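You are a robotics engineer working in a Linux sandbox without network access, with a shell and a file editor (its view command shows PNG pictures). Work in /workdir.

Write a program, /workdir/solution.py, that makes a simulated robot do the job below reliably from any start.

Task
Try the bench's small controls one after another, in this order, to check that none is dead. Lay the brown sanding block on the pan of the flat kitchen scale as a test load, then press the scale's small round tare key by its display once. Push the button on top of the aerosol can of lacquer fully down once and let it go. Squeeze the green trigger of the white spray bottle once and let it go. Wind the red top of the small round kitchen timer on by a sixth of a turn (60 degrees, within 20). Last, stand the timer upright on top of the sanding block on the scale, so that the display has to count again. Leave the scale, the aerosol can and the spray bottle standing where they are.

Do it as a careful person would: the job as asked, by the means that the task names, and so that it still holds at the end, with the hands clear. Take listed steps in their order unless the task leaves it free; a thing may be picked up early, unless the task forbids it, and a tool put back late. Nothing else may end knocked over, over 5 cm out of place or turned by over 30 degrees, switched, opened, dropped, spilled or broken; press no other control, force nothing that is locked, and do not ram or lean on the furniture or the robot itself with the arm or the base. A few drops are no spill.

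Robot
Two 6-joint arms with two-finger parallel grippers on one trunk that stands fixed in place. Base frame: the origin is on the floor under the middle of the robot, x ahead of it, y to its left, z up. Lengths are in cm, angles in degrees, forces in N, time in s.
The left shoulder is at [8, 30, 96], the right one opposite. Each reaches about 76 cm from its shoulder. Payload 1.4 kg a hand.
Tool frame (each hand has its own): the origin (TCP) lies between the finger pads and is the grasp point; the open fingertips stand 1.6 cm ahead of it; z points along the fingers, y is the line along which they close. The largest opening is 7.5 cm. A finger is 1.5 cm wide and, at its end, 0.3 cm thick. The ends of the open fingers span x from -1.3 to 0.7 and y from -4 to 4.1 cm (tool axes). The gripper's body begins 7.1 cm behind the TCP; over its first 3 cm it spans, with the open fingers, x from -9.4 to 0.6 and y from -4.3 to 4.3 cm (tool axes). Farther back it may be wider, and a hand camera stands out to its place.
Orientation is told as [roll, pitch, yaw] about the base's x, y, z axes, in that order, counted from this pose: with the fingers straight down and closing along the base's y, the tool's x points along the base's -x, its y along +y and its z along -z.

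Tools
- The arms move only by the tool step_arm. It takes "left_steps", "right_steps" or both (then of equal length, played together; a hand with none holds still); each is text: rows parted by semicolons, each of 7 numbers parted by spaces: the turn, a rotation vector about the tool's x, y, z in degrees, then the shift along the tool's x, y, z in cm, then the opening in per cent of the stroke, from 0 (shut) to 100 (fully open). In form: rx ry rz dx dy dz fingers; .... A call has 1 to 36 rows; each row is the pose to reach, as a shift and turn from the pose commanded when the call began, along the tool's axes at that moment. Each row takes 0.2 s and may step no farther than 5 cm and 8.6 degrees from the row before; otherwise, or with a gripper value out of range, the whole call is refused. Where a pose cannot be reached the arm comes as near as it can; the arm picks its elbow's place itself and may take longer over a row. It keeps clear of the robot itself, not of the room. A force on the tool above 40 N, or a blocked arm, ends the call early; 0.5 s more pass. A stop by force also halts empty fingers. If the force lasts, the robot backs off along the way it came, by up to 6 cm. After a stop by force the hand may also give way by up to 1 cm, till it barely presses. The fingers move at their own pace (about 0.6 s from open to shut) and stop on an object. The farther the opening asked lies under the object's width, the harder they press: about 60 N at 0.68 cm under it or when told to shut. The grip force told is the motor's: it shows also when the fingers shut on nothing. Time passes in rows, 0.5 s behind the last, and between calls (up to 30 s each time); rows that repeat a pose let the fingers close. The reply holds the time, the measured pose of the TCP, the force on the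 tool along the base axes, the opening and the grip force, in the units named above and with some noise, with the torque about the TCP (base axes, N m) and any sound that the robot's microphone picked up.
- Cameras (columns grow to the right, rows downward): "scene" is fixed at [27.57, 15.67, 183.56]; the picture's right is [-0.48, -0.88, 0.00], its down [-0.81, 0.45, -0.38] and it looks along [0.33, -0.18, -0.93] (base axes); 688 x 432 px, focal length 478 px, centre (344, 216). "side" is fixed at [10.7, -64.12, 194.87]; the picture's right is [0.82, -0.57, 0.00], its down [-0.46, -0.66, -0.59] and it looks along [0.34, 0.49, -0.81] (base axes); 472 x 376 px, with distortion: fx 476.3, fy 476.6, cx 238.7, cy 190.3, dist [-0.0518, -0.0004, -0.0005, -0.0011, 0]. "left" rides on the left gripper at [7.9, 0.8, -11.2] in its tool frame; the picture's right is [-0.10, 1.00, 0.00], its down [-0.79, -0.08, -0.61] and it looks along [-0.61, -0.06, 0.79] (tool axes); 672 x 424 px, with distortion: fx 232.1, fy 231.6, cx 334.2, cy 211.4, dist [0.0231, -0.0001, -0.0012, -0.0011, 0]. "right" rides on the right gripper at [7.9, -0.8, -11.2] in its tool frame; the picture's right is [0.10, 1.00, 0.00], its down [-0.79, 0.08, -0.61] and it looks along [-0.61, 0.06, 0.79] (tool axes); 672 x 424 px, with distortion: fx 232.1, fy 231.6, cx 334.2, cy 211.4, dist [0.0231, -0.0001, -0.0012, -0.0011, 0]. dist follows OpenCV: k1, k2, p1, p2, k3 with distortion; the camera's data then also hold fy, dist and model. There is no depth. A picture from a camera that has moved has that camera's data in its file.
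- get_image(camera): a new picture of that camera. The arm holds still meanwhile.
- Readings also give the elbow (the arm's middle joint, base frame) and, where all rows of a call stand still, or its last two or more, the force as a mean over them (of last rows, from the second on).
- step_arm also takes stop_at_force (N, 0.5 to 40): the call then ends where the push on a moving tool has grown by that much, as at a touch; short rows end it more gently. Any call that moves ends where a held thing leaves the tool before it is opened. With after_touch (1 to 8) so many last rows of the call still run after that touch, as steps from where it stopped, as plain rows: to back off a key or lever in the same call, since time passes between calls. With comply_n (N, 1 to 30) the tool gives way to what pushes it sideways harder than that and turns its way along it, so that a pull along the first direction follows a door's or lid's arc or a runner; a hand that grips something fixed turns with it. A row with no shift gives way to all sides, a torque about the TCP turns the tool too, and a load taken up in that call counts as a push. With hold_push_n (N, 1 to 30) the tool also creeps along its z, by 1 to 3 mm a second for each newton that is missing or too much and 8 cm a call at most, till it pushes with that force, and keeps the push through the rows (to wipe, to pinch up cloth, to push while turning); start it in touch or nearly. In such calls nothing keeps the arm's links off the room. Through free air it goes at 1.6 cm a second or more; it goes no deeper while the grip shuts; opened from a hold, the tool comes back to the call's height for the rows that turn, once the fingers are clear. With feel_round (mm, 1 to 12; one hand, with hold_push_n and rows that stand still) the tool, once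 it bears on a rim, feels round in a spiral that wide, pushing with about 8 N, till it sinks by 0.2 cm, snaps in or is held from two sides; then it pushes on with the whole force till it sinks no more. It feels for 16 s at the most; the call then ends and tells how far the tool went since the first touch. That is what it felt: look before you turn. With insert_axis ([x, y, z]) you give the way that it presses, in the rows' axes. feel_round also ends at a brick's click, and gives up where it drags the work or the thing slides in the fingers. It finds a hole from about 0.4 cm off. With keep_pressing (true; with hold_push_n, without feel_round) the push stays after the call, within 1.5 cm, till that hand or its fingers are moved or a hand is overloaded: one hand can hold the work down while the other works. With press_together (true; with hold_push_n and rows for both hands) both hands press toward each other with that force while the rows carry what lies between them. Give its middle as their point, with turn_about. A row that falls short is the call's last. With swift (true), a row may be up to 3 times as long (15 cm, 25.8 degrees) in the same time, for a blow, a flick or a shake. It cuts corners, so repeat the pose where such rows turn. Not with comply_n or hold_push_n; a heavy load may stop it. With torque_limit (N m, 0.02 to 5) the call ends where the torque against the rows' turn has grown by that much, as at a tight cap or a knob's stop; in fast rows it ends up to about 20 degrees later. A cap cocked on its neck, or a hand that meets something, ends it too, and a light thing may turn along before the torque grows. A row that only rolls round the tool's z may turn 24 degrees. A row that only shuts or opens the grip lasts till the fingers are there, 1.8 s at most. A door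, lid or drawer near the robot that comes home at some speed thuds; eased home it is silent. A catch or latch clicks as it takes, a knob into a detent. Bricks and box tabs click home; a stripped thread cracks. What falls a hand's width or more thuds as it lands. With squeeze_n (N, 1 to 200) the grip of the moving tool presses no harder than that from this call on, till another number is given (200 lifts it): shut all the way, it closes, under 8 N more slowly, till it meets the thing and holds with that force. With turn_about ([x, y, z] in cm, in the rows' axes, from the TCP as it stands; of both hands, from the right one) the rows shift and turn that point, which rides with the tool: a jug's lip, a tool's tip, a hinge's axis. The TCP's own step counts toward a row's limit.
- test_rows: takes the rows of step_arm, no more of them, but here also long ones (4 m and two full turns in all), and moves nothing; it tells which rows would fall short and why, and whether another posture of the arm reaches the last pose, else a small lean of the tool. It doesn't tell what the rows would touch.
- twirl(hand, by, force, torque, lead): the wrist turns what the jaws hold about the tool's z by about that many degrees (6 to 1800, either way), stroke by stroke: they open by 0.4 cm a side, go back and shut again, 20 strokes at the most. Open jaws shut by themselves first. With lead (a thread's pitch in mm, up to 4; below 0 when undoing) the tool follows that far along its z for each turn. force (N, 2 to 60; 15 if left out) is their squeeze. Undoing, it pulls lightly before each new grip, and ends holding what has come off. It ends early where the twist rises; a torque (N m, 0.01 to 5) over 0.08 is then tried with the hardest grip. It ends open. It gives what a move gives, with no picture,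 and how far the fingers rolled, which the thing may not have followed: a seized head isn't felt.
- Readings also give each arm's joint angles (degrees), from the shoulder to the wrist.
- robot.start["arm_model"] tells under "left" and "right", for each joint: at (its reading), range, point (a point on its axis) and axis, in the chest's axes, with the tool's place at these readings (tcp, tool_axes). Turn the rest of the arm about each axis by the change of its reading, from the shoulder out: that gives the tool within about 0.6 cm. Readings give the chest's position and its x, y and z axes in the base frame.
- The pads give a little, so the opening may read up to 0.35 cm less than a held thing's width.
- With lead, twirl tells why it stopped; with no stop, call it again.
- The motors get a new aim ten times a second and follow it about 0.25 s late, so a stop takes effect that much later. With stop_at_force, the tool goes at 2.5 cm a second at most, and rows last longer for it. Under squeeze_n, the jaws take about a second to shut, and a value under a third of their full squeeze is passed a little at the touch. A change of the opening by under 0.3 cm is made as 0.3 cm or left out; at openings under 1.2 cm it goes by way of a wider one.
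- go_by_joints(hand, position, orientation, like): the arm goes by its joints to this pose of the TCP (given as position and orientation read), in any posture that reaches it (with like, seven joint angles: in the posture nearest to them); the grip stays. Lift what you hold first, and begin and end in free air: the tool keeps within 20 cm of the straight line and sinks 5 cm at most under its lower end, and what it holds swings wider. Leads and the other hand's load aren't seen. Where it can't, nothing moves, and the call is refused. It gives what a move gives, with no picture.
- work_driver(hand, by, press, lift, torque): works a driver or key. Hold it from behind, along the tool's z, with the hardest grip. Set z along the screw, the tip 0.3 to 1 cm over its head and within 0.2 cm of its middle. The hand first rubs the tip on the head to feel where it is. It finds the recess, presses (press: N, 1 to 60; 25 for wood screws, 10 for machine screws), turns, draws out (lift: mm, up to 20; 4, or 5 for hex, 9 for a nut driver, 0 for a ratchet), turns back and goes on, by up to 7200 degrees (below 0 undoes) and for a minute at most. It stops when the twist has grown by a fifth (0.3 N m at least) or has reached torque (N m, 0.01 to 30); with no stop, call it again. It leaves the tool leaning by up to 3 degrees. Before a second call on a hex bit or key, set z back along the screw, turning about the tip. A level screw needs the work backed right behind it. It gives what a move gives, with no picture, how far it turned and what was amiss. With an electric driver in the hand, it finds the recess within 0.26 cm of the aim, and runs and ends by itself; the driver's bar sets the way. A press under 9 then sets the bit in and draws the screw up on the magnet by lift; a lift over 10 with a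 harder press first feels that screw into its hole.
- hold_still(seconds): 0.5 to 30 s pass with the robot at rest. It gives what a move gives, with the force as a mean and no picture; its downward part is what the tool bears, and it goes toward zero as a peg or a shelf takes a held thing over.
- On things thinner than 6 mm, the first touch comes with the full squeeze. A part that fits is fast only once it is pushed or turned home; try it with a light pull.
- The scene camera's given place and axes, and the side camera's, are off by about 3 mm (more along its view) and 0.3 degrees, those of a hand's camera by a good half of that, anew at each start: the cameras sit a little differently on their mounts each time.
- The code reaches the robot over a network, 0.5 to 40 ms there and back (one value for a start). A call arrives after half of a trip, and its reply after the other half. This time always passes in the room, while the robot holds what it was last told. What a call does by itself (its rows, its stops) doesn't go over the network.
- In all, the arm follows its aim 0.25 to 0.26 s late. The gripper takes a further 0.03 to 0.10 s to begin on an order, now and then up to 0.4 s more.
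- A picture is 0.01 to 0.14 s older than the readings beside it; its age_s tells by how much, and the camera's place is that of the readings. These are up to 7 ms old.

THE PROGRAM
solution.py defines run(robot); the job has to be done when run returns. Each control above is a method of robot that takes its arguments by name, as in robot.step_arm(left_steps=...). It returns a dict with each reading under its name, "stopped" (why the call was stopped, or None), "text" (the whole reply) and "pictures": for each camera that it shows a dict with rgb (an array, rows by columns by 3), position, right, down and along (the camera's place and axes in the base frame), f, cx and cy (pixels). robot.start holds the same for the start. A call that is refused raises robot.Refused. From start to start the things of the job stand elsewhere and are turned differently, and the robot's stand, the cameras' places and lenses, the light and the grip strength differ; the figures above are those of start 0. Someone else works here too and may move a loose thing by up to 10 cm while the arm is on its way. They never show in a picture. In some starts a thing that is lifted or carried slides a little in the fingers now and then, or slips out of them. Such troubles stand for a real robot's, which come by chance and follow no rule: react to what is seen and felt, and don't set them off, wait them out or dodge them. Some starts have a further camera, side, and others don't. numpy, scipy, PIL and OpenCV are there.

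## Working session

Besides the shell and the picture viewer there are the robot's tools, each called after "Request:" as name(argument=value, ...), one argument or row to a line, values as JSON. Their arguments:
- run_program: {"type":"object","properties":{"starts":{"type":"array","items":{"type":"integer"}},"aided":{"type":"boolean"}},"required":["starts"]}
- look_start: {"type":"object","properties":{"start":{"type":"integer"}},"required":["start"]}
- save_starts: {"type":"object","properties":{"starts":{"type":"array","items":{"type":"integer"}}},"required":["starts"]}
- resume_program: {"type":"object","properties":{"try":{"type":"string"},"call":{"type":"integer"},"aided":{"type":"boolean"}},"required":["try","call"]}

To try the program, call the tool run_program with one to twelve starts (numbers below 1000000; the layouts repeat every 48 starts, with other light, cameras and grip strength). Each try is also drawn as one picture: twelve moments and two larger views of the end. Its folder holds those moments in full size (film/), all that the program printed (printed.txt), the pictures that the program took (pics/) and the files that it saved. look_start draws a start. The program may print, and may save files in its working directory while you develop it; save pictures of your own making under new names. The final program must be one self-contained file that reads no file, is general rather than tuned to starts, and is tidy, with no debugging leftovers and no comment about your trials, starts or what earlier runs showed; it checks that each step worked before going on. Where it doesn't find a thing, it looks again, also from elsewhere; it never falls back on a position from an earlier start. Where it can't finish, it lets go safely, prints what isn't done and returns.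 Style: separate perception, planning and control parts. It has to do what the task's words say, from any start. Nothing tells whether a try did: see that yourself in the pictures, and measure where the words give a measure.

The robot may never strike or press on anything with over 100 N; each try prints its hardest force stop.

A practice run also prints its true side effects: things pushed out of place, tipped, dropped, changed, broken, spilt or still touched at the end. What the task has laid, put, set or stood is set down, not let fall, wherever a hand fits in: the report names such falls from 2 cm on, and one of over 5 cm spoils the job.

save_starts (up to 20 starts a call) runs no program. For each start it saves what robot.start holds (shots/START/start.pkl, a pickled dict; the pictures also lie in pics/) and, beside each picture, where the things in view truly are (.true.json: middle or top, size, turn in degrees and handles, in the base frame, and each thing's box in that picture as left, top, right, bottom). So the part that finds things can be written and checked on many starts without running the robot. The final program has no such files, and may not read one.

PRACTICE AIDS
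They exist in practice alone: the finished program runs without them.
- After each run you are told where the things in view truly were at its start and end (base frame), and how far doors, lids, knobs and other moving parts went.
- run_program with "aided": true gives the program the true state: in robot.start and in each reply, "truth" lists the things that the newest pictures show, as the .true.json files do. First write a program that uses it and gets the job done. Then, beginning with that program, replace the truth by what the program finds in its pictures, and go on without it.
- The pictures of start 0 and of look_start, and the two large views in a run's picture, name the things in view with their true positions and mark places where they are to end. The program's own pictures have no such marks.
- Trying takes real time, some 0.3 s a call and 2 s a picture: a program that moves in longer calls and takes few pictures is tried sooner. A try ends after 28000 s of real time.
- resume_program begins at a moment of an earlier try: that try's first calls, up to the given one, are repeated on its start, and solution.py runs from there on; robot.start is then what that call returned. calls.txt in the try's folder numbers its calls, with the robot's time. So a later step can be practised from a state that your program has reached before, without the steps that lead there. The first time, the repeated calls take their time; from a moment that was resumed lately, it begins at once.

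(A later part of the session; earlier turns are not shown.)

```bash
cd /workdir; ls; ls dev; wc -l src/*; cat src/a_head.py src/b_models.py
```

```text
dev
out
pics
runs
shots
solution.py
src
src_v1
src_v2
src_v3
start0
a1.py
a2.py
build.py
can.py
can2.py
can3.py
can4.py
common.py
drop.py
e1.py
e2.py
e3.py
e4.py
e5.py
e6.py
e7.py
e8.py
ed.py
explib.py
f1.py
f2.py
f3.py
kin.py
lib.py
lie.py
noside.py
p1.py
p2.py
par.pkl
replay.py
shapes.py
show.py
sum.py
t1.py
t10.py
t11.py
t12.py
t13.py
t14.py
t15.py
t16.py
t17.py
t18.py
t19.py
t2.py
t20.py
t21.py
t22.py
t23.py
t24.py
t25.py
t26.py
t27.py
t28.py
t29.py
t3.py
t30.py
t31.py
t32.py
t33.py
t4.py
t40.py
t41.py
t42.py
t43.py
t44.py
t45.py
t5.py
t6.py
t7.py
t8.py
t9.py
wrap.py
x1.py
x2.py
  131 src/a_head.py
  193 src/b_models.py
  136 src/c_arm.py
  262 src/d_perc.py
  223 src/e_eyes.py
  322 src/f_plan.py
  147 src/g_control.py
  306 src/h_job.py
 1720 total
"""Bench check: load and tare the scale, try the can and the sprayer, wind the timer.

Lengths are in cm, angles in degrees and forces in N. A pose is a 4 x 4 matrix
in the base frame. The parts are: geometry, the models of the things and of the
hand, perception, planning, control, and last the job itself.
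"""
import contextlib
import functools
import itertools
from dataclasses import dataclass

import cv2
import numpy as np
from scipy.linalg import block_diag
from scipy.ndimage import gaussian_filter1d, minimum_filter1d
from scipy.sparse.csgraph import dijkstra
from scipy.spatial.transform import Rotation

HANDS = ("left", "right")
UP = np.array([0.0, 0.0, 1.0])


class Failure(Exception):
    """A step that cannot be done as things stand."""


# =============================================================================
# Geometry
# =============================================================================

FINGERS_DOWN = np.diag([-1.0, 1.0, -1.0])


def unit(v):
    return v / (np.linalg.norm(v, axis=-1, keepdims=True) + 1e-12)


def dot(a, b):
    return np.sum(a * b, axis=-1)


def wrap(angle):
    return (angle + 180.0) % 360.0 - 180.0


def rotation(vector):
    """Rotation matrix (or matrices) of a rotation vector."""
    return Rotation.from_rotvec(np.array(vector, float), degrees=True).as_matrix()


def rotation_vector(matrix):
    return Rotation.from_matrix(matrix[..., :3, :3]).as_rotvec(degrees=True)


def pose(position=(0, 0, 0), axes=np.eye(3)):
    result = np.eye(4)
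    result[:3, :3], result[:3, 3] = axes, position
    return result


def inverse(a):
    return np.linalg.inv(a)


def transform(a, points):
    """Points carried by a pose; or a list of points, by each of a list of poses."""
    shift = a[:3, 3] if a.ndim == 2 else a[:, None, :3, 3]
    return np.asarray(points, float) @ np.swapaxes(a[..., :3, :3], -1, -2) + shift


def shifted(a, by):
    """The pose moved along the base axes."""
    return pose(by) @ a


def turned(a, vector, about):
    """The pose turned by a rotation vector (base axes) about a point."""
    return pose(about, rotation(vector)) @ pose(-np.asarray(about, float)) @ a


def nudged(a, change, about):
    """The pose shifted by the first half of change and turned by the second."""
    return shifted(turned(a, change[3:], about), change[:3])


def change_between(a, b):
    return np.concatenate([b[..., :3, 3] - a[..., :3, 3], rotation_vector(b @ inverse(a))], axis=-1)


def travel(a, b):
    """How far it is between two poses, with a turn counted by the way of a point 20 cm out."""
    change = change_between(a, b)
    return np.hypot(np.linalg.norm(change[..., :3], axis=-1),
                    20 * np.radians(np.linalg.norm(change[..., 3:], axis=-1)))


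def between(a, b, fractions):
    """Poses on the straight way from a to b."""
    changes = np.outer(fractions, change_between(a, b))
    poses = np.tile(a, (len(changes), 1, 1))
    poses[:, :3, 3] += changes[:, :3]
    poses[:, :3, :3] = rotation(changes[:, 3:]) @ a[:3, :3]
    return poses


def standing(position, yaw):
    return pose(position, rotation(UP * yaw))


def yaw_of(a):
    return np.degrees(np.arctan2(a[1, 0], a[0, 0]))


def is_upright(a):
    return a[2, 2] > np.cos(np.radians(5))


def bearing(vector):
    return np.degrees(np.arctan2(vector[1], vector[0]))


def read_pose(readings, hand):
    turn = Rotation.from_euler("xyz", readings[f"{hand}_orientation"], degrees=True)
    return pose(readings[f"{hand}_position"], turn.as_matrix() @ FINGERS_DOWN)


def tool_axes(azimuth, tilt):
    """Fingers raised by tilt from straight down toward azimuth, closing level."""
    return rotation(UP * azimuth) @ rotation([0, -tilt, 0]) @ FINGERS_DOWN


# =============================================================================
# Models of the things (own frame: origin under the middle, z up)
# =============================================================================

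BENCH_TOP = 80.0
COLOURS = ("cork", "red", "teal", "lcd", "spot", "dark", "plain")


def level(z, half_x, half_y=None, corner=None, x=0.0, y=0.0):
    """A level outline: a circle, or a rectangle with rounded corners."""
    half_y = half_x if half_y is None else half_y
    corner = min(half_x, half_y) if corner is None else corner
    angle = np.radians(np.arange(7.5, 360, 15))
    way = np.c_[np.cos(angle), np.sin(angle)]
    xy = np.sign(way) * [half_x - corner, half_y - corner] + 1.004 * corner * way + [x, y]
    return np.c_[xy, np.full(len(xy), z)]


def loft(*parts):
    """Edges of a closed solid, given as outlines from the bottom up with a colour between each two.

    Each row holds a point on the rim of a coloured face, the rim's direction, the
    normals of the face and of its neighbour, the way out of the face, the length
    that the point stands for, the colour, and whether the neighbour's colour differs.
    """
    outlines, colours = list(parts[::2]), list(parts[1::2])
    shrunk = [o.mean(0) + 1e-3 * (o - o.mean(0)) for o in (outlines[0], outlines[-1])]
    v = np.array([shrunk[0], *outlines, shrunk[1]])
    colours = [colours[0], *colours, colours[-1]]
    quads = np.stack([v[:-1], np.roll(v[:-1], -1, 1), np.roll(v[1:], -1, 1), v[1:]], 2)
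    normals = unit(np.cross(quads[:, :, 2] - quads[:, :, 0], quads[:, :, 3] - quads[:, :, 1]))
    rows = []
    for i, j in np.ndindex(quads.shape[:2]):
        for side, (di, dj) in enumerate([(-1, 0), (0, 1), (1, 0), (0, -1)]):
            if colours[i] is None or not 0 <= i + di < len(quads):
                continue
            normal, other = normals[i, j], normals[i + di, (j + dj) % quads.shape[1]]
            differs = colours[i] != "plain" and colours[i + di] not in (None, colours[i])
            if not differs and normal @ other > 0.9999:
                continue
            a, b = quads[i, j, side], quads[i, j, (side + 1) % 4]
            length = np.linalg.norm(b - a)
            count = int(np.ceil(length / 0.6))
            for k in range(count):
                rows.append([*(a + (b - a) * (k + 0.5) / count), *unit(b - a), *normal, *other,
                             *unit(np.cross(b - a, normal)), length / count,
                             COLOURS.index(colours[i]), differs])
    return np.array(rows)


@dataclass
class Model:
    edges: list       # what a camera sees of it: lofts
    prisms: list      # what a hand must keep clear of: x, y, half x, half y, corner, bottom, top
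    marks: list       # coloured patches to search for: colour, place, width
    symmetry: float   # the turn after which it looks the same; 0 for a round thing

    def __post_init__(self):
        self.edges = np.concatenate(self.edges)


BLOCK_SIZE = np.array([11.0, 6.2, 3.0])
TIMER_RADIUS, TIMER_HEIGHT = 3.1, 6.4
DIAL_GRIP_HEIGHT = 4.3  # fingertips down to here hold the dial and miss the body
PAN, PAN_SIZE = np.array([1.8, 0.0, 1.8]), np.array([14.0, 14.6])
TARE_KEY = np.array([-8.6, -5.5, 2.1])
DISPLAY = np.array([-8.6, 0.0, 1.8])
CAN_BUTTON = np.array([0.0, 0.0, 19.9])
TRIGGER_GRIP = np.array([0.0, -1.55, 20.0])  # midway between trigger and neck, low enough to miss the head

MODELS = {
    "scale": Model(
        [loft(level(1.25, 10.9, 8.37, 2.0), "plain", level(1.8, 10.9, 8.37, 2.0)),
         loft(level(1.8, 0.89, x=-8.6, y=-5.5), "dark", level(1.97, 0.89, x=-8.6, y=-5.5)),
         loft(level(1.8, 1.18, 2.98, 0.02, x=-8.6), "lcd", level(1.82, 1.18, 2.98, 0.02, x=-8.6))],
        [(0, 0, 11, 8.5, 2.0, 0, 1.8), (-8.6, -5.5, 0.9, 0.9, 0.9, 0, 2.1)],
        [("spot", TARE_KEY, 1.8), ("lcd", DISPLAY, 3.0)], 360),
    "block": Model(
        [loft(level(0.3, 5.45, 3.06, 0.35), "cork", level(2.7, 5.45, 3.06, 0.35), "cork",
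              level(3.0, 5.1, 2.7, 0.35))],
        [(0, 0, 5.5, 3.1, 0, 0, 3.0)], [("cork", (0, 0, 2.0), 6.0)], 180),
    "timer": Model(
        [loft(level(0, 3.1), "plain", level(3.4, 3.12), "plain", level(5.07, 3.0), "red", level(5.42, 3.0),
              "red", level(5.85, 2.73), "red", level(6.44, 1.0))],
        [(0, 0, 3.1, 3.1, 3.1, 0, TIMER_HEIGHT)], [("red", (0, 0, 5.8), 5.0)], 0),
    "can": Model(
        [loft(level(0, 3.27), "plain", level(12.85, 3.27), "teal", level(15.11, 3.27), "plain",
              level(16.5, 2.97), "plain", level(17.3, 1.97), "plain", level(18, 1.51)),
         loft(level(18.6, 0.8), "plain", level(19.85, 0.8))],
        [(0, 0, 3.3, 3.3, 3.3, 0, 16.5), (0, 0, 2.4, 2.4, 2.4, 0, 18.0), (0, 0, 0.8, 0.8, 0.8, 0, 19.9)],
        [("teal", (0, 0, 14.5), 2.5), ("spot", (0, 0, 16.0), 6.0)], 0),
    "bottle": Model(
        [loft(level(0, 2.6, 5.4), "plain", level(9.5, 2.6, 5.4), "plain", level(12, 2.6, 4.48), "plain",
              level(14, 2.4, 3.44), "plain", level(16, 1.85, 2.4), "plain", level(18, 1.39), "plain",
              level(20.75, 1.39), "teal", level(20.77, 1.54), "teal", level(22.43, 1.54), None,
              level(24, 0.96)),
         loft(level(20.08, 0.56, 0.27, 0.1, y=-4.2), "teal", level(22, 0.56, 0.27, 0.1, y=-4.4), "teal",
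              level(24.4, 0.56, 0.27, 0.1, y=-3.76), None, level(24.6, 0.56, 0.27, 0.1, y=-3.76)),
         loft(level(25.28, 0.7, 0.5, 0.1, y=-5.3), "teal", level(26.56, 0.7, 0.5, 0.1, y=-5.3)),
         loft(level(24.3, 1.2, 4.2, 0.3, y=-0.2), None, level(24.4, 1.2, 4.2, 0.3, y=-0.2), "plain",
              level(26.2, 1.2, 3.95, 0.3, y=-0.45), "plain", level(26.9, 1.0, 3.45, 0.3, y=-0.85))],
        [(0, 0, 2.9, 5.5, 2.6, 0, 12.0), (0, 0, 2.6, 4.5, 2.4, 0, 14.5), (0, 0, 2.3, 3.2, 2.3, 0, 17.0),
         (0, 0, 1.6, 1.6, 1.6, 0, 22.5), (0, -4.2, 0.6, 0.5, 0, 20.0, 24.0), (0, -0.1, 1.3, 4.4, 0.3, 23.5, 27.0),
         (0, 3.0, 1.3, 1.3, 0, 22.4, 24.0), (0, -5.2, 0.7, 0.7, 0, 25.2, 26.6)],
        [("teal", (0, 0, 21.7), 2.0), ("teal", (0, -5.3, 26.0), 1.5)], 360),
    "stamp": Model(
        [loft(level(0.45, 1.41, 3.02, 0.1), "cork", level(1.95, 1.41, 3.02, 0.1)),
         loft(level(3.5, 0.6), None, level(4.5, 0.6), "cork", level(6.3, 1.38), "cork", level(7.2, 1.38),
              "cork", level(7.6, 1.1))],
        [(0, 0, 1.5, 3.1, 0, 0, 2.2), (0, 0, 0.9, 0.9, 0.9, 0, 5.0), (0, 0, 1.5, 1.5, 1.5, 5.0, 7.8)],
        [("cork", (0, 0, 3.5), 3.0)], 180),
}
THINGS = tuple(MODELS)
NEEDED = set(THINGS) - {"stamp"}  # the stamp only has to be kept clear of
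CARRIED = {"scale": ("block", "timer"), "block": ("timer",)}  # what may rest on a thing
LYING = {"timer": pose((-TIMER_HEIGHT / 2, 0, TIMER_RADIUS), rotation([0, 90, 0]))}  # after a fall
WEIGHTS = {"block": 0.7, "timer": 1.8}
SEATS = {"block": ("scale", PAN, np.array([2.5, 2.5, 1.0])),  # where a thing is to end, and its leeway there
         "timer": ("block", BLOCK_SIZE * UP, np.array([2.2, 1.2, 1.0]))}


@functools.lru_cache(maxsize=None)
def hull_of(name):
    """Points round the foot and the top of a thing's main body, about 1 cm apart."""
    x, y, half_x, half_y, corner, bottom, top = MODELS[name].prisms[0]
    outline = level(bottom, half_x, half_y, corner, x, y)
    points = np.concatenate([np.linspace(a, b, int(np.ceil(np.linalg.norm(b - a))), endpoint=False)
                             for a, b in zip(outline, np.roll(outline, -1, axis=0))])
    return np.concatenate([points, points + (top - bottom) * UP])


def distances(name, place, points, limit=10.0):
    """How far points lie outside a thing's prisms (below zero inside), up to a limit."""
    prisms = np.array(MODELS[name].prisms).reshape(-1, 7)
    local = transform(inverse(place), points)
    bounds = np.r_[(np.abs(prisms[:, :2]) + prisms[:, 2:4]).max(0, initial=0), prisms[:, 6].max(initial=0)]
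    near = np.all(np.abs(local) < bounds + limit, axis=-1)
    x, y, z = local[near].reshape(-1, 3).T[..., None]
    middle_x, middle_y, half_x, half_y, corner, bottom, top = prisms.T
    dx, dy = np.abs(x - middle_x) - half_x + corner, np.abs(y - middle_y) - half_y + corner
    aside = np.hypot(dx.clip(0), dy.clip(0)) + np.maximum(dx, dy).clip(None, 0) - corner
    above = np.maximum(z - top, bottom - z)
    outside = np.hypot(aside.clip(0), above.clip(0)) + np.maximum(aside, above).clip(None, 0)
    result = np.full(near.shape, float(limit))
    result[near] = outside.min(1, initial=limit)
    return result


# The hand, in its tool frame. A finger is told from its root to its tip by rows of:
# z, x of its back and front edges, y of its inner and outer faces (fingers shut).
STROKE = 7.5
TIP, TIP_RADIUS = np.array([0.1, 0.0, 1.0]), 0.55  # centre and radius of the fingers' round end
FINGER_EDGE = np.array([0.85, 0.0, -0.5])         # a point on their straight front edge
FINGER = np.array([(-6.3, -9.4, 0.85, 0.25, 2.25),
                   (-5.3, -6.5, 0.85, 0.2, 2.25),
                   (-3.0, -4.05, 0.85, 0.1, 1.18),
                   (-1.6, -2.73, 0.85, 0.0, 0.6),
                   (0.0, -1.71, 0.85, 0.0, 0.32),
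                   (1.2, -0.65, 0.7, 0.0, 0.23),
                   (1.38, -0.44, 0.4, 0.0, 0.2)])


def finger_loft(side):
    outlines = [level(z, (front - back) / 2, (outer - inner) / 2, 0.03, (front + back) / 2,
                      side * (STROKE + outer + inner) / 2) for z, back, front, inner, outer in FINGER[1:]]
    return loft(outlines[0], None, *[part for o in outlines[1:] for part in (o, "dark")][:-1])


MODELS["open fingers"] = Model([finger_loft(-1), finger_loft(1)], [], [], 360)


@functools.lru_cache(maxsize=None)
def finger_balls(opening):
    """Balls (centre, radius) that fill both fingers."""
    balls = []
    for z in (1.1, 0.4, -0.4, -1.2, -2.1, -3.1, -4.3, -5.7):
        back, front, inner, outer = (np.interp(z, FINGER[:, 0], column) for column in FINGER.T[1:])
        radius = max(0.45, (outer - inner) / 2)
        count = int(np.ceil((front - back) / (1.7 * radius)))
        for x, side in itertools.product(np.linspace(back + radius, front - radius, count), (-1, 1)):
            balls.append((x, side * (opening + inner + outer) / 2, z, radius))
    return np.array(balls)


def palm_balls(hand):
    """Balls that fill the gripper's body, and its camera on the stalk."""
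    side = 0.8 if hand == "left" else -0.8
    return np.array([*[(x, y, -7.8, 1.4) for x in (-8.3, -5.7, -3.1, -0.5) for y in (-3.2, -1.1, 1.1, 3.2)],
                     *[(-4.3, 0, z, 3.2) for z in (-10.5, -13.5, -16.7)], (-8.2, 0, -9.3, 1.9),
                     *[(x, side * x / 8, -11.7, 0.8) for x in (-0.5, 1.0, 2.5, 4.0, 5.5)],
                     (8.0, side, -11.7, 1.7)])
```

```bash
cd /workdir; cat src/c_arm.py src/f_plan.py
```

```text
# =============================================================================
# Model of an arm
# =============================================================================

def signed_angle(a, b, axis):
    """The angle about an axis from a to b."""
    return np.degrees(np.arctan2(dot(np.cross(a, b), axis), dot(a, b) - dot(a, axis) * dot(b, axis)))


def spun(axis, angles, vectors):
    return (rotation(np.outer(angles, axis)) @ vectors[..., None])[..., 0]


class Arm:
    """Kinematics of one arm, for many postures (rows of six joint angles) at a time.

    The true posture is the motors' reading plus offsets, which are learnt from the hand's camera.
    The wrist's offsets are large and lasting, but with the arm at HOME its TCP is read true.
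    """

    JOINTS = [0, 1, 3, 4, 5, 6]
    HOME = np.array([0.0, 0.0, 90.0, 90.0, 90.0, 0.0])
    WRIST = np.array([0.0, 0.0, 0.0, 1.0, 1.0, 1.0])
    STIFFNESS = np.array([80.0, 80.0, 80.0, 10.0, 10.0, 10.0])  # N m per radian
    LASTING = np.array([0.7, 0.7, 0.7, 1.0, 1.0, 1.0])          # the offsets' share that is kept from look to look
    WANDER = np.array([0.2, 0.25, 0.3, 0.5, 0.5, 0.5])          # and what comes anew

    def __init__(self, start, hand):
        model = {key: np.array(value, float) for key, value in start["arm_model"][hand].items()}
        chest = pose(start["chest position"], np.array(start["chest axes"]).T)
        self.zero, self.limits = model["at"][self.JOINTS], model["range"][self.JOINTS]
        self.points = transform(chest, model["point"][self.JOINTS])
        self.axes = unit(model["axis"][self.JOINTS] @ chest[:3, :3].T)
        self.tool = chest @ pose(model["tcp"], Rotation.from_matrix(model["tool_axes"].T).as_matrix())
        self.wrist = self.points[4] + dot(self.points[5] - self.points[4], self.axes[4]) * self.axes[4]
        upper, fore = np.diff(self.points[1:4], axis=0)
        self.straight = self.zero[2] - signed_angle(upper, fore, self.axes[1])
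        self.palm = palm_balls(hand)
        motor = self.wrist + 6.5 * unit(self.points[4] - self.wrist)
        self.limbs = [(1, np.linspace(*self.points[1:3], 6)[2:], 4.8),
                      (2, np.linspace(*self.points[2:4], 7), 4.5), (3, np.array([motor]), 4.2)]
        self.offsets, self.doubt = np.zeros(6), np.diag((4.5 * self.WRIST) ** 2)
        self.shift = np.zeros(3)  # of the whole arm, making up for the wrist's offsets

    def links(self, postures):
        """How each of the six links has moved from where the model gives it."""
        change = np.atleast_2d(postures) - self.zero
        links = np.tile(np.eye(4), (len(change), 6, 1, 1))
        turns = rotation((change[..., None] * self.axes).reshape(-1, 3)).reshape(-1, 6, 3, 3)
        links[..., :3, :3] = turns
        links[..., :3, 3] = self.points - (turns @ self.points[..., None])[..., 0]
        links[:, 0, :3, 3] += self.shift
        for k in range(1, 6):
            links[:, k] = links[:, k - 1] @ links[:, k]
        return links

    def poses(self, postures):
        return self.links(postures)[:, 5] @ self.tool

    def postures(self, poses):
        """The postures that reach the poses; NaN where a pose is too far."""
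        motion = shifted(np.reshape(poses, (-1, 4, 4)), -self.shift) @ inverse(self.tool)
        base, shoulder, elbow, bend = self.points[:4]
        swing_axis, pitch_axis, _, _, side_axis, roll_axis = self.axes
        wrist = motion[:, :3, :3] @ self.wrist + motion[:, :3, 3]
        swing = signed_angle(self.wrist - base, wrist - base, swing_axis)
        wrist = base + spun(swing_axis, -swing, wrist - base)
        ahead, aside = (spun(swing_axis, -swing, motion[:, :3, :3] @ v) for v in (roll_axis, side_axis))
        pitch = signed_angle(roll_axis, ahead, pitch_axis)
        ahead, aside = spun(pitch_axis, -pitch, ahead), spun(pitch_axis, -pitch, aside)
        side = signed_angle(roll_axis, ahead, side_axis)
        roll = signed_angle(side_axis, spun(side_axis, -side, aside), roll_axis)
        span = wrist - spun(pitch_axis, pitch, self.wrist - bend) - shoulder
        upper, fore = elbow - shoulder, bend - elbow
        cosine = (dot(span, span) - upper @ upper - fore @ fore) / 2 / np.sqrt((upper @ upper) * (fore @ fore))
        fold = np.degrees(np.arccos(cosine.clip(-1, 1))) + self.straight - self.zero[2]
        lift = signed_angle(upper + spun(pitch_axis, fold, fore), span, pitch_axis)
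        result = self.zero + np.c_[swing, lift, fold, pitch - lift - fold, side, roll]
        result[:, [0, 3, 5]] = wrap(result[:, [0, 3, 5]])
        result[np.abs(cosine) > 1] = np.nan
        return result

    def slack(self, postures):
        """Degrees left to the nearest joint limit or to a stretched elbow."""
        read = postures - self.offsets
        room = np.minimum(read - self.limits[:, 0], self.limits[:, 1] - read)
        room[:, 2] = np.minimum(room[:, 2], (np.minimum(read, postures)[:, 2] - self.straight - 12) / 2)
        return np.nan_to_num(room.min(1), nan=-90.0)

    def balls(self, postures, opening):
        """Centres (for each posture) and radii of the balls that fill the arm, the palm and last the fingers."""
        links = self.links(postures)
        hand = np.concatenate([self.palm, finger_balls(round(opening, 1))])
        groups = [(links[:, k], centres, np.full(len(centres), radius)) for k, centres, radius in self.limbs]
        groups.append((links[:, 5] @ self.tool, hand[:, :3], hand[:, 3]))
        return (np.concatenate([transform(link, centres) for link, centres, _ in groups], axis=1),
                np.concatenate([radii for _, _, radii in groups]))

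    def jacobian(self, posture, at):
        """How a point on the hand shifts, and the hand turns, for a degree of each joint."""
        links = self.links(posture)[0]
        axes = (links[:, :3, :3] @ self.axes[..., None])[..., 0]
        points = (links[:, :3, :3] @ self.points[..., None])[..., 0] + links[:, :3, 3]
        return np.c_[np.radians(np.cross(axes, at - points)), axes].T

    def strain(self, posture, force, at):
        """How far past a posture the soft joints must be commanded to exert a force at a point."""
        torque = np.degrees(force @ self.jacobian(posture, at)[:3]) / 100
        return np.degrees(torque / self.STIFFNESS)

    def sensitivity(self, posture):
        """How the hand's true pose changes for a degree of each offset."""
        here, home = (self.jacobian(q, self.poses(q)[0, :3, 3]) for q in (posture, self.HOME))
        here[:3] -= home[:3] * self.WRIST
        return here

    def pose_doubt(self, posture):
        """Covariance of the hand's true pose."""
        sensitivity = self.sensitivity(posture)
        return sensitivity @ self.doubt @ sensitivity.T + np.diag(1e-4 * np.ones(6))

    def age(self):
        """Lets what was learnt at the last look fade."""
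        self.offsets = self.LASTING * self.offsets
        self.doubt = np.outer(self.LASTING, self.LASTING) * self.doubt + np.diag(self.WANDER ** 2)

    def learn(self, reading, seen, doubt):
        """Corrects the offsets: with the motors at this reading, the hand was seen at a pose."""
        for _ in range(3):
            posture = reading + self.offsets
            undo = np.linalg.pinv(self.sensitivity(posture), rcond=0.01)
            self.offsets = self.offsets + undo @ change_between(self.poses(posture)[0], seen)
            read, true = self.poses([self.HOME, self.HOME + self.WRIST * self.offsets])[:, :3, 3]
            self.shift = read - true
        self.doubt = undo @ doubt @ undo.T

# =============================================================================
# Planning
# =============================================================================

PARKS = {"left": pose((32, 36, 108), tool_axes(-22, 44)), "right": pose((32, -36, 108), tool_axes(22, 44))}
LOOKOUTS = [("left", pose((38, 18, 103), tool_axes(-5, 16))), ("right", pose((36, -8, 105), tool_axes(10, 20)))]
PLATFORM_FRONT, PLATFORM_TOP = 16.0, 89.0
CARRY_HEIGHT = 2.0
STANDOFFS = {"block": 5.0, "timer": 6.5, "dial": 4.5}


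@dataclass
class Load:
    name: str
    place: np.ndarray   # in the tool frame
    slide: float = 0.0  # how far it has sunk in the fingers


@dataclass
class Approach:
    """How a hand comes to a thing: its opening, and its poses in the thing's frame."""
    hand: str
    opening: float
    standoff: np.ndarray
    work: np.ndarray
    rating: float
    turn: float = 0.0        # the turn that there is room for, once it grips
    base: str = None         # what the thing is to be carried to (None: the bench)
    goal: np.ndarray = None  # and its place on that


def backed(tool, back=4.0, up=3.0):
    """The pose drawn back along the fingers and raised."""
    return pose(UP * up) @ tool @ pose(-UP * back)


def clearance(arm, postures, opening, places, load=None, target=None):
    """For each posture, the least room left round the arm and its load.

    At work on a target, the fingers may touch that, and need less room than the rest of the arm.
    """
    def room(points, names):
        gaps = np.minimum(points[..., 2] - BENCH_TOP,
                          np.maximum(points[..., 0] - PLATFORM_FRONT, points[..., 2] - PLATFORM_TOP))
        for name in names:
            gaps = np.minimum(gaps, distances(name, places[name], points, 8.0))
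        return gaps

    centres, radii = arm.balls(postures, opening)
    first = len(radii) - len(finger_balls(0))
    limbs = room(centres[:, :first], places) - radii[:first]
    fingers = room(centres[:, first:], set(places) - {target}) - radii[first:]
    gaps = [limbs, fingers * (2.5 if target else 1.0)]
    if load:
        gaps.append(1.5 * room(transform(arm.poses(postures) @ load.place, hull_of(load.name)), places))
    return np.concatenate(gaps, axis=1).min(1)


def rate(arm, poses, opening, places, target):
    """Rates sets of poses (the last axis before the poses' own) by the slack and the room that they leave."""
    shape = poses.shape[:-2]
    postures = arm.postures(poses).reshape(-1, shape[-1], 6)
    slack = arm.slack(postures.reshape(-1, 6)).reshape(-1, shape[-1]).min(1)
    room = np.zeros(len(slack))
    if np.any(slack > 3):
        room[slack > 3] = clearance(arm, postures[slack > 3].reshape(-1, 6), opening, places,
                                    target=target).reshape(-1, shape[-1]).min(1)
    crooked = np.abs(postures[:, -1, 4] - 90) / 250
    rating = slack.clip(0, 10) / 10 + room.clip(0, 2.5) / 1.25 - crooked
    return np.where(room > 0.6, rating, -np.inf).reshape(shape[:-1])


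def waypoints(start, goal, load):
    """Poses that a way may lead through; with a load they keep it upright."""
    random = np.random.default_rng(0)
    if load:
        line = between(start, goal, np.linspace(0, 1, 7))
        low, high = sorted([start[2, 3], goal[2, 3]])
        near = [shifted(p, UP * (z - p[2, 3])) for p in line for z in (low, high, high + 2, high + 4, high + 7)]
        spread, up = np.array([6, 6, 0, 0, 0, 20]), 9
    else:
        near = [backed(p, back, up) for p in (start, goal) for back in (0, 5, 10) for up in (0, 3, 7, 13, 20)]
        spread, up = np.array([9, 9, 2, 5, 15, 15]), 22
    line = between(start, goal, random.uniform(0, 1, 120))
    return near + [nudged(p, spread * random.standard_normal(6) + np.r_[UP * random.uniform(0, up), 0, 0, 0],
                          p[:3, 3]) for p in line]


def route(arm, start, goal, opening, places, load=None):
    """Poses that lead in straight lines from start to goal, with as much room as is to be had."""
    nodes = np.array([start, goal, *waypoints(start, goal, load)])
    least_slack = min(2.0, *(arm.slack(arm.postures(nodes[:2])) - 0.5))
    if least_slack < -1:
        raise Failure("the pose is out of reach")
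    nodes = nodes[arm.slack(arm.postures(nodes)) > least_slack]
    end_room = clearance(arm, arm.postures(nodes[:2]), opening, places, load)

    def spare(poses, margin):
        """Room beyond the margin, which shrinks toward ends that have less."""
        postures = arm.postures(poses)
        if arm.slack(postures).min() <= least_slack:
            return np.array([-1.0])
        eased = [room - 0.15 + 0.15 * travel(end, poses) for room, end in zip(end_room, nodes)]
        return clearance(arm, postures, opening, places, load) - np.minimum(np.minimum(*eased), margin)

    lengths = np.array([travel(node, nodes) for node in nodes]) + 3.0
    if load:
        heights = nodes[:, 2, 3] - nodes[:2, 2, 3].min()
        lengths *= 1 + 0.1 * (heights + heights[:, None])
    for margin in (2.5, 1.3, 0.6, min(0.6, *end_room) - 0.4):
        free = spare(nodes, margin) > 0
        costs, checked = np.where(free & free[:, None], lengths, np.inf), set()
        for _ in range(150):
            ahead = dijkstra(costs, indices=1, return_predecessors=True)[1]
            if ahead[0] < 0:
                break
            way = [0]
            while way[-1] != 1:
                way.append(ahead[way[-1]])
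            for a, b in set(zip(way, way[1:])) - checked:
                fractions = np.linspace(0, 1, int(travel(nodes[a], nodes[b]) / 1.2) + 3)
                if spare(between(nodes[a], nodes[b], fractions), margin).min() < 0:
                    costs[a, b] = costs[b, a] = np.inf
                    break
                checked.add((a, b))
            else:
                return list(nodes[way[1:]])
    raise Failure("there is no free way")


def best_approach(arms, places, name, opening, options):
    """The best of options (standoff and work pose in the thing's frame, and a cost) for either hand."""
    poses, costs = np.array([option[:2] for option in options]), np.array([option[2] for option in options])
    poses = np.stack([poses[:, 0], [between(a, b, [0.5])[0] for a, b in poses], poses[:, 1]], axis=1)
    ratings = {hand: rate(arm, places[name] @ poses, opening, places, name) - costs for hand, arm in arms.items()}
    hand = max(ratings, key=lambda hand: ratings[hand].max())
    best = np.argmax(ratings[hand])
    if not np.isfinite(ratings[hand][best]):
        raise Failure(f"no hand can get at the {name}")
    return Approach(hand, opening, poses[best, 0], poses[best, 2], ratings[hand][best])


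def plan_key(arms, places):
    """The tip of the shut fingers, steep on the tare key."""
    options = []
    for azimuth, tilt in itertools.product(range(-180, 180, 10), range(10, 50, 5)):
        axes = tool_axes(azimuth, tilt)
        work = pose(TARE_KEY + TIP_RADIUS * UP - axes @ TIP, axes)
        options.append((backed(work), work, abs(tilt - 25) / 50 + abs(azimuth) / 300))
    return best_approach(arms, places, "scale", 0.0, options)


def plan_button(arms, places):
    """The shut fingers laid flat on the can's button, where they cannot slide off."""
    options = []
    for azimuth, tilt in itertools.product(range(-180, 180, 5), (87, 82)):
        axes = tool_axes(azimuth, tilt)
        work = pose(CAN_BUTTON - axes @ FINGER_EDGE, axes)
        options.append((backed(work, 5.0, 2.0), work, (87 - tilt) / 20))
    return best_approach(arms, places, "can", 0.0, options)


def plan_trigger(arms, places):
    """The fingertips from the side round the bottle's neck and trigger, best from a little below the head."""
    options = []
    for side, skew, tilt in itertools.product((0, 180), (0, -4, 4, -8, 8), range(85, 110, 3)):
        axes = tool_axes(side + skew, tilt)
        work = pose(TRIGGER_GRIP + axes[:, 2] * [-0.9, -0.9, 1.5], axes)
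        options.append((backed(work, 6.0, -0.5), work, abs(skew) / 10 + (106 - tilt) / 20))
    return best_approach(arms, places, "bottle", STROKE, options)


def grip_pose(tilt, tip_height, back=0.0):
    """The hand round a thing, in its frame: pointing along its x, with the fingertips at a height."""
    axes = tool_axes(0, tilt)
    return pose((-back, 0, tip_height + TIP_RADIUS - (axes @ TIP)[2]), axes)


def grips_of(name):
    """The grips by which a thing can be carried, and their costs."""
    heights, backs = {"block": ((0.8, 1.5, 2.15), (0, 1.5, 3)), "timer": ((2.0, 3.0, 4.0), (0,))}[name]
    options = list(itertools.product(range(5, 70, 5), heights, backs))
    return (np.array([grip_pose(*option) for option in options]),
            np.array([abs(tilt - 25) / 100 + 0.35 * (height - heights[0]) + 0.15 * back
                      for tilt, height, back in options]))


def turned_round(place, step):
    return np.array([place @ standing((0, 0, 0), yaw) for yaw in range(0, 360, step)])


def alike(name, place):
    """The places that a thing's symmetry makes the same as this one."""
    return turned_round(place, MODELS[name].symmetry or 10)


def descents(work, height):
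    """Poses on the way down from a height to each work pose, along a new axis before the poses' own.

    The fingertips sink straight, so that they turn nothing if they brush it; the hand leans back to spare reach.
    """
    return np.stack([shifted(work @ pose(axes=rotation([0, -1.8 * up, 0])), up * UP)
                     for up in (height, 0.4 * height, 0)], axis=-3)


def rate_grips(arms, places, name, spots):
    """Ratings by hand, spot and grip, for picking a thing up from the spots or setting it down there."""
    poses = spots[:, None, None] @ descents(grips_of(name)[0], STANDOFFS[name])
    poses = np.concatenate([shifted(poses[:, :, -1:], CARRY_HEIGHT * UP), poses], axis=2)
    return np.array([rate(arm, poses, STROKE, places, name) for arm in arms.values()])


def best_leg(name, sources, source_ratings, goals, goal_ratings):
    """The best rating of carrying a thing in one grip, and the hand, source, goal and grip that give it."""
    turn = np.array([np.linalg.norm(change_between(source, goals)[:, 3:], axis=1) for source in sources])
    a, b = source_ratings[:, :, None], goal_ratings[:, None]
    total = 0.7 * np.minimum(a, b) + 0.15 * (a + b) - turn[..., None] / 300 - grips_of(name)[1]
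    return total.max(), np.unravel_index(np.argmax(total), total.shape)


def free_spots(places, name):
    """Points near a thing where it could stand: on bench that is known to be there, as things stand on it."""
    corners = [transform(place, hull_of(other))[:, :2] for other, place in places.items()]
    bench = cv2.convexHull(np.concatenate(corners).astype(np.float32))
    steps = sorted(itertools.product(np.arange(-21, 22, 3.0), repeat=2), key=lambda step: np.hypot(*step))
    points = places[name][:2, 3] + steps
    return [np.r_[point, BENCH_TOP] for point in points if cv2.pointPolygonTest(bench, tuple(point), True) > 2]


def stands_free(places, name, place):
    hull = transform(place, hull_of(name))
    return all(distances(other, at, hull).min() > 1.5 for other, at in places.items() if other != name)


def plan_leg(arms, places, name, goals):
    """The approach that picks a thing up to set it on one of the goals."""
    sources = alike(name, places[name])
    others = {other: place for other, place in places.items() if other != name}
    rating, (hand, source, goal, grip) = best_leg(name, sources, rate_grips(arms, places, name, sources),
                                                  goals, rate_grips(arms, others, name, goals))
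    frame = inverse(places[name]) @ sources[source]
    standoff, _, work = descents(frame @ grips_of(name)[0][grip], STANDOFFS[name])
    return Approach(list(arms)[hand], STROKE, standoff, work, rating, goal=goals[goal] @ inverse(frame))


def plan_stopover(arms, places, name, goals):
    """A place on the bench from which a thing can be carried to the goals, and the rating by that way."""
    others = {other: place for other, place in places.items() if other != name}
    sources = alike(name, places[name])
    source_ratings, goal_ratings = rate_grips(arms, places, name, sources), rate_grips(arms, others, name, goals)
    spots = [standing(point, yaw) for point in free_spots(places, name)
             for yaw in range(0, max(MODELS[name].symmetry, 1), 15)]
    best = (-np.inf, None)
    for spot in [spot for spot in spots if stands_free(places, name, spot)][:60]:
        turns = alike(name, spot)
        ratings = rate_grips(arms, others, name, turns)
        rating = min(best_leg(name, sources, source_ratings, turns, ratings)[0],
                     best_leg(name, turns, ratings, goals, goal_ratings)[0])
        if rating > best[0] + 0.1:
            best = rating, turns
    return best


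def plan_carry(arms, places, name):
    """The next leg of a thing's way to its seat: straight there, or to a stopover if that is far easier."""
    base, point, _ = SEATS[name]
    goals = turned_round(places[base] @ pose(point), 10)
    approach = plan_leg(arms, places, name, goals)
    approach.base, approach.goal = base, inverse(places[base]) @ approach.goal
    if approach.rating < 1.6:
        rating, spots = plan_stopover(arms, places, name, goals)
        if rating > approach.rating + 0.3:
            approach = plan_leg(arms, places, name, spots)
    if not np.isfinite(approach.rating):
        raise Failure(f"no hand can carry the {name}")
    return approach


def plan_setting(arm, places, load, work, goal):
    """The hand's pose that sets its load on a goal, making up for as much of a slide in the fingers as it can.

    The pose work, in the load's frame, is the grip as it was planned.
    """
    for tool in between(goal @ inverse(load.place), goal @ work, np.linspace(0, 1, 4)):
        for turn in (0, -10, 10, -20, 20):
            held = tool @ load.place
            lowest = np.r_[held[:2, 3], transform(held, hull_of(load.name))[:, 2].min()]
            setting = shifted(turned(tool, turn * UP, lowest), goal[:3, 3] - lowest)
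            poses = np.array([shifted(setting, CARRY_HEIGHT * UP), setting])
            if np.isfinite(rate(arm, poses, STROKE, places, load.name)):
                return setting
    raise Failure(f"the {load.name} cannot be set down in this grip")


def plan_refuge(arm, tool, places, load):
    """The hand's pose that sets its load on the nearest free spot of the bench."""
    held = tool @ load.place
    for point in free_spots({**places, load.name: held}, load.name):
        spot = standing(point, yaw_of(held))
        work = spot @ inverse(load.place)
        if stands_free(places, load.name, spot) and np.isfinite(rate(arm, work[None], STROKE, places, load.name)):
            return work
    raise Failure(f"there is no free spot for the {load.name}")


def plan_winding(arms, places, wanted=60):
    """The approach to the timer's dial that leaves most room for a clockwise turn."""
    step, tilts = 5, np.arange(15, 70, 5)
    grips = np.array([grip_pose(tilt, DIAL_GRIP_HEIGHT) for tilt in tilts])
    poses = descents(turned_round(places["timer"], step)[:, None] @ grips, STANDOFFS["dial"])
    options = []
    for hand, arm in arms.items():
        ratings = worst = rate(arm, poses, STROKE, places, "timer") - np.abs(tilts - 35) / 60
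        for count in range(1, wanted // step + 1):
            worst = np.minimum(worst, np.roll(ratings, count, axis=0))
            index = np.unravel_index(np.argmax(worst), worst.shape)
            options.append((worst[index] - 15 / (count * step), hand, index, count * step))
    rating, hand, index, turn = max(options, key=lambda option: option[0])
    if not np.isfinite(rating):
        raise Failure("no hand can turn the timer")
    standoff, _, grip = inverse(places["timer"]) @ poses[index]
    return Approach(hand, STROKE, standoff, grip, rating, turn)
```

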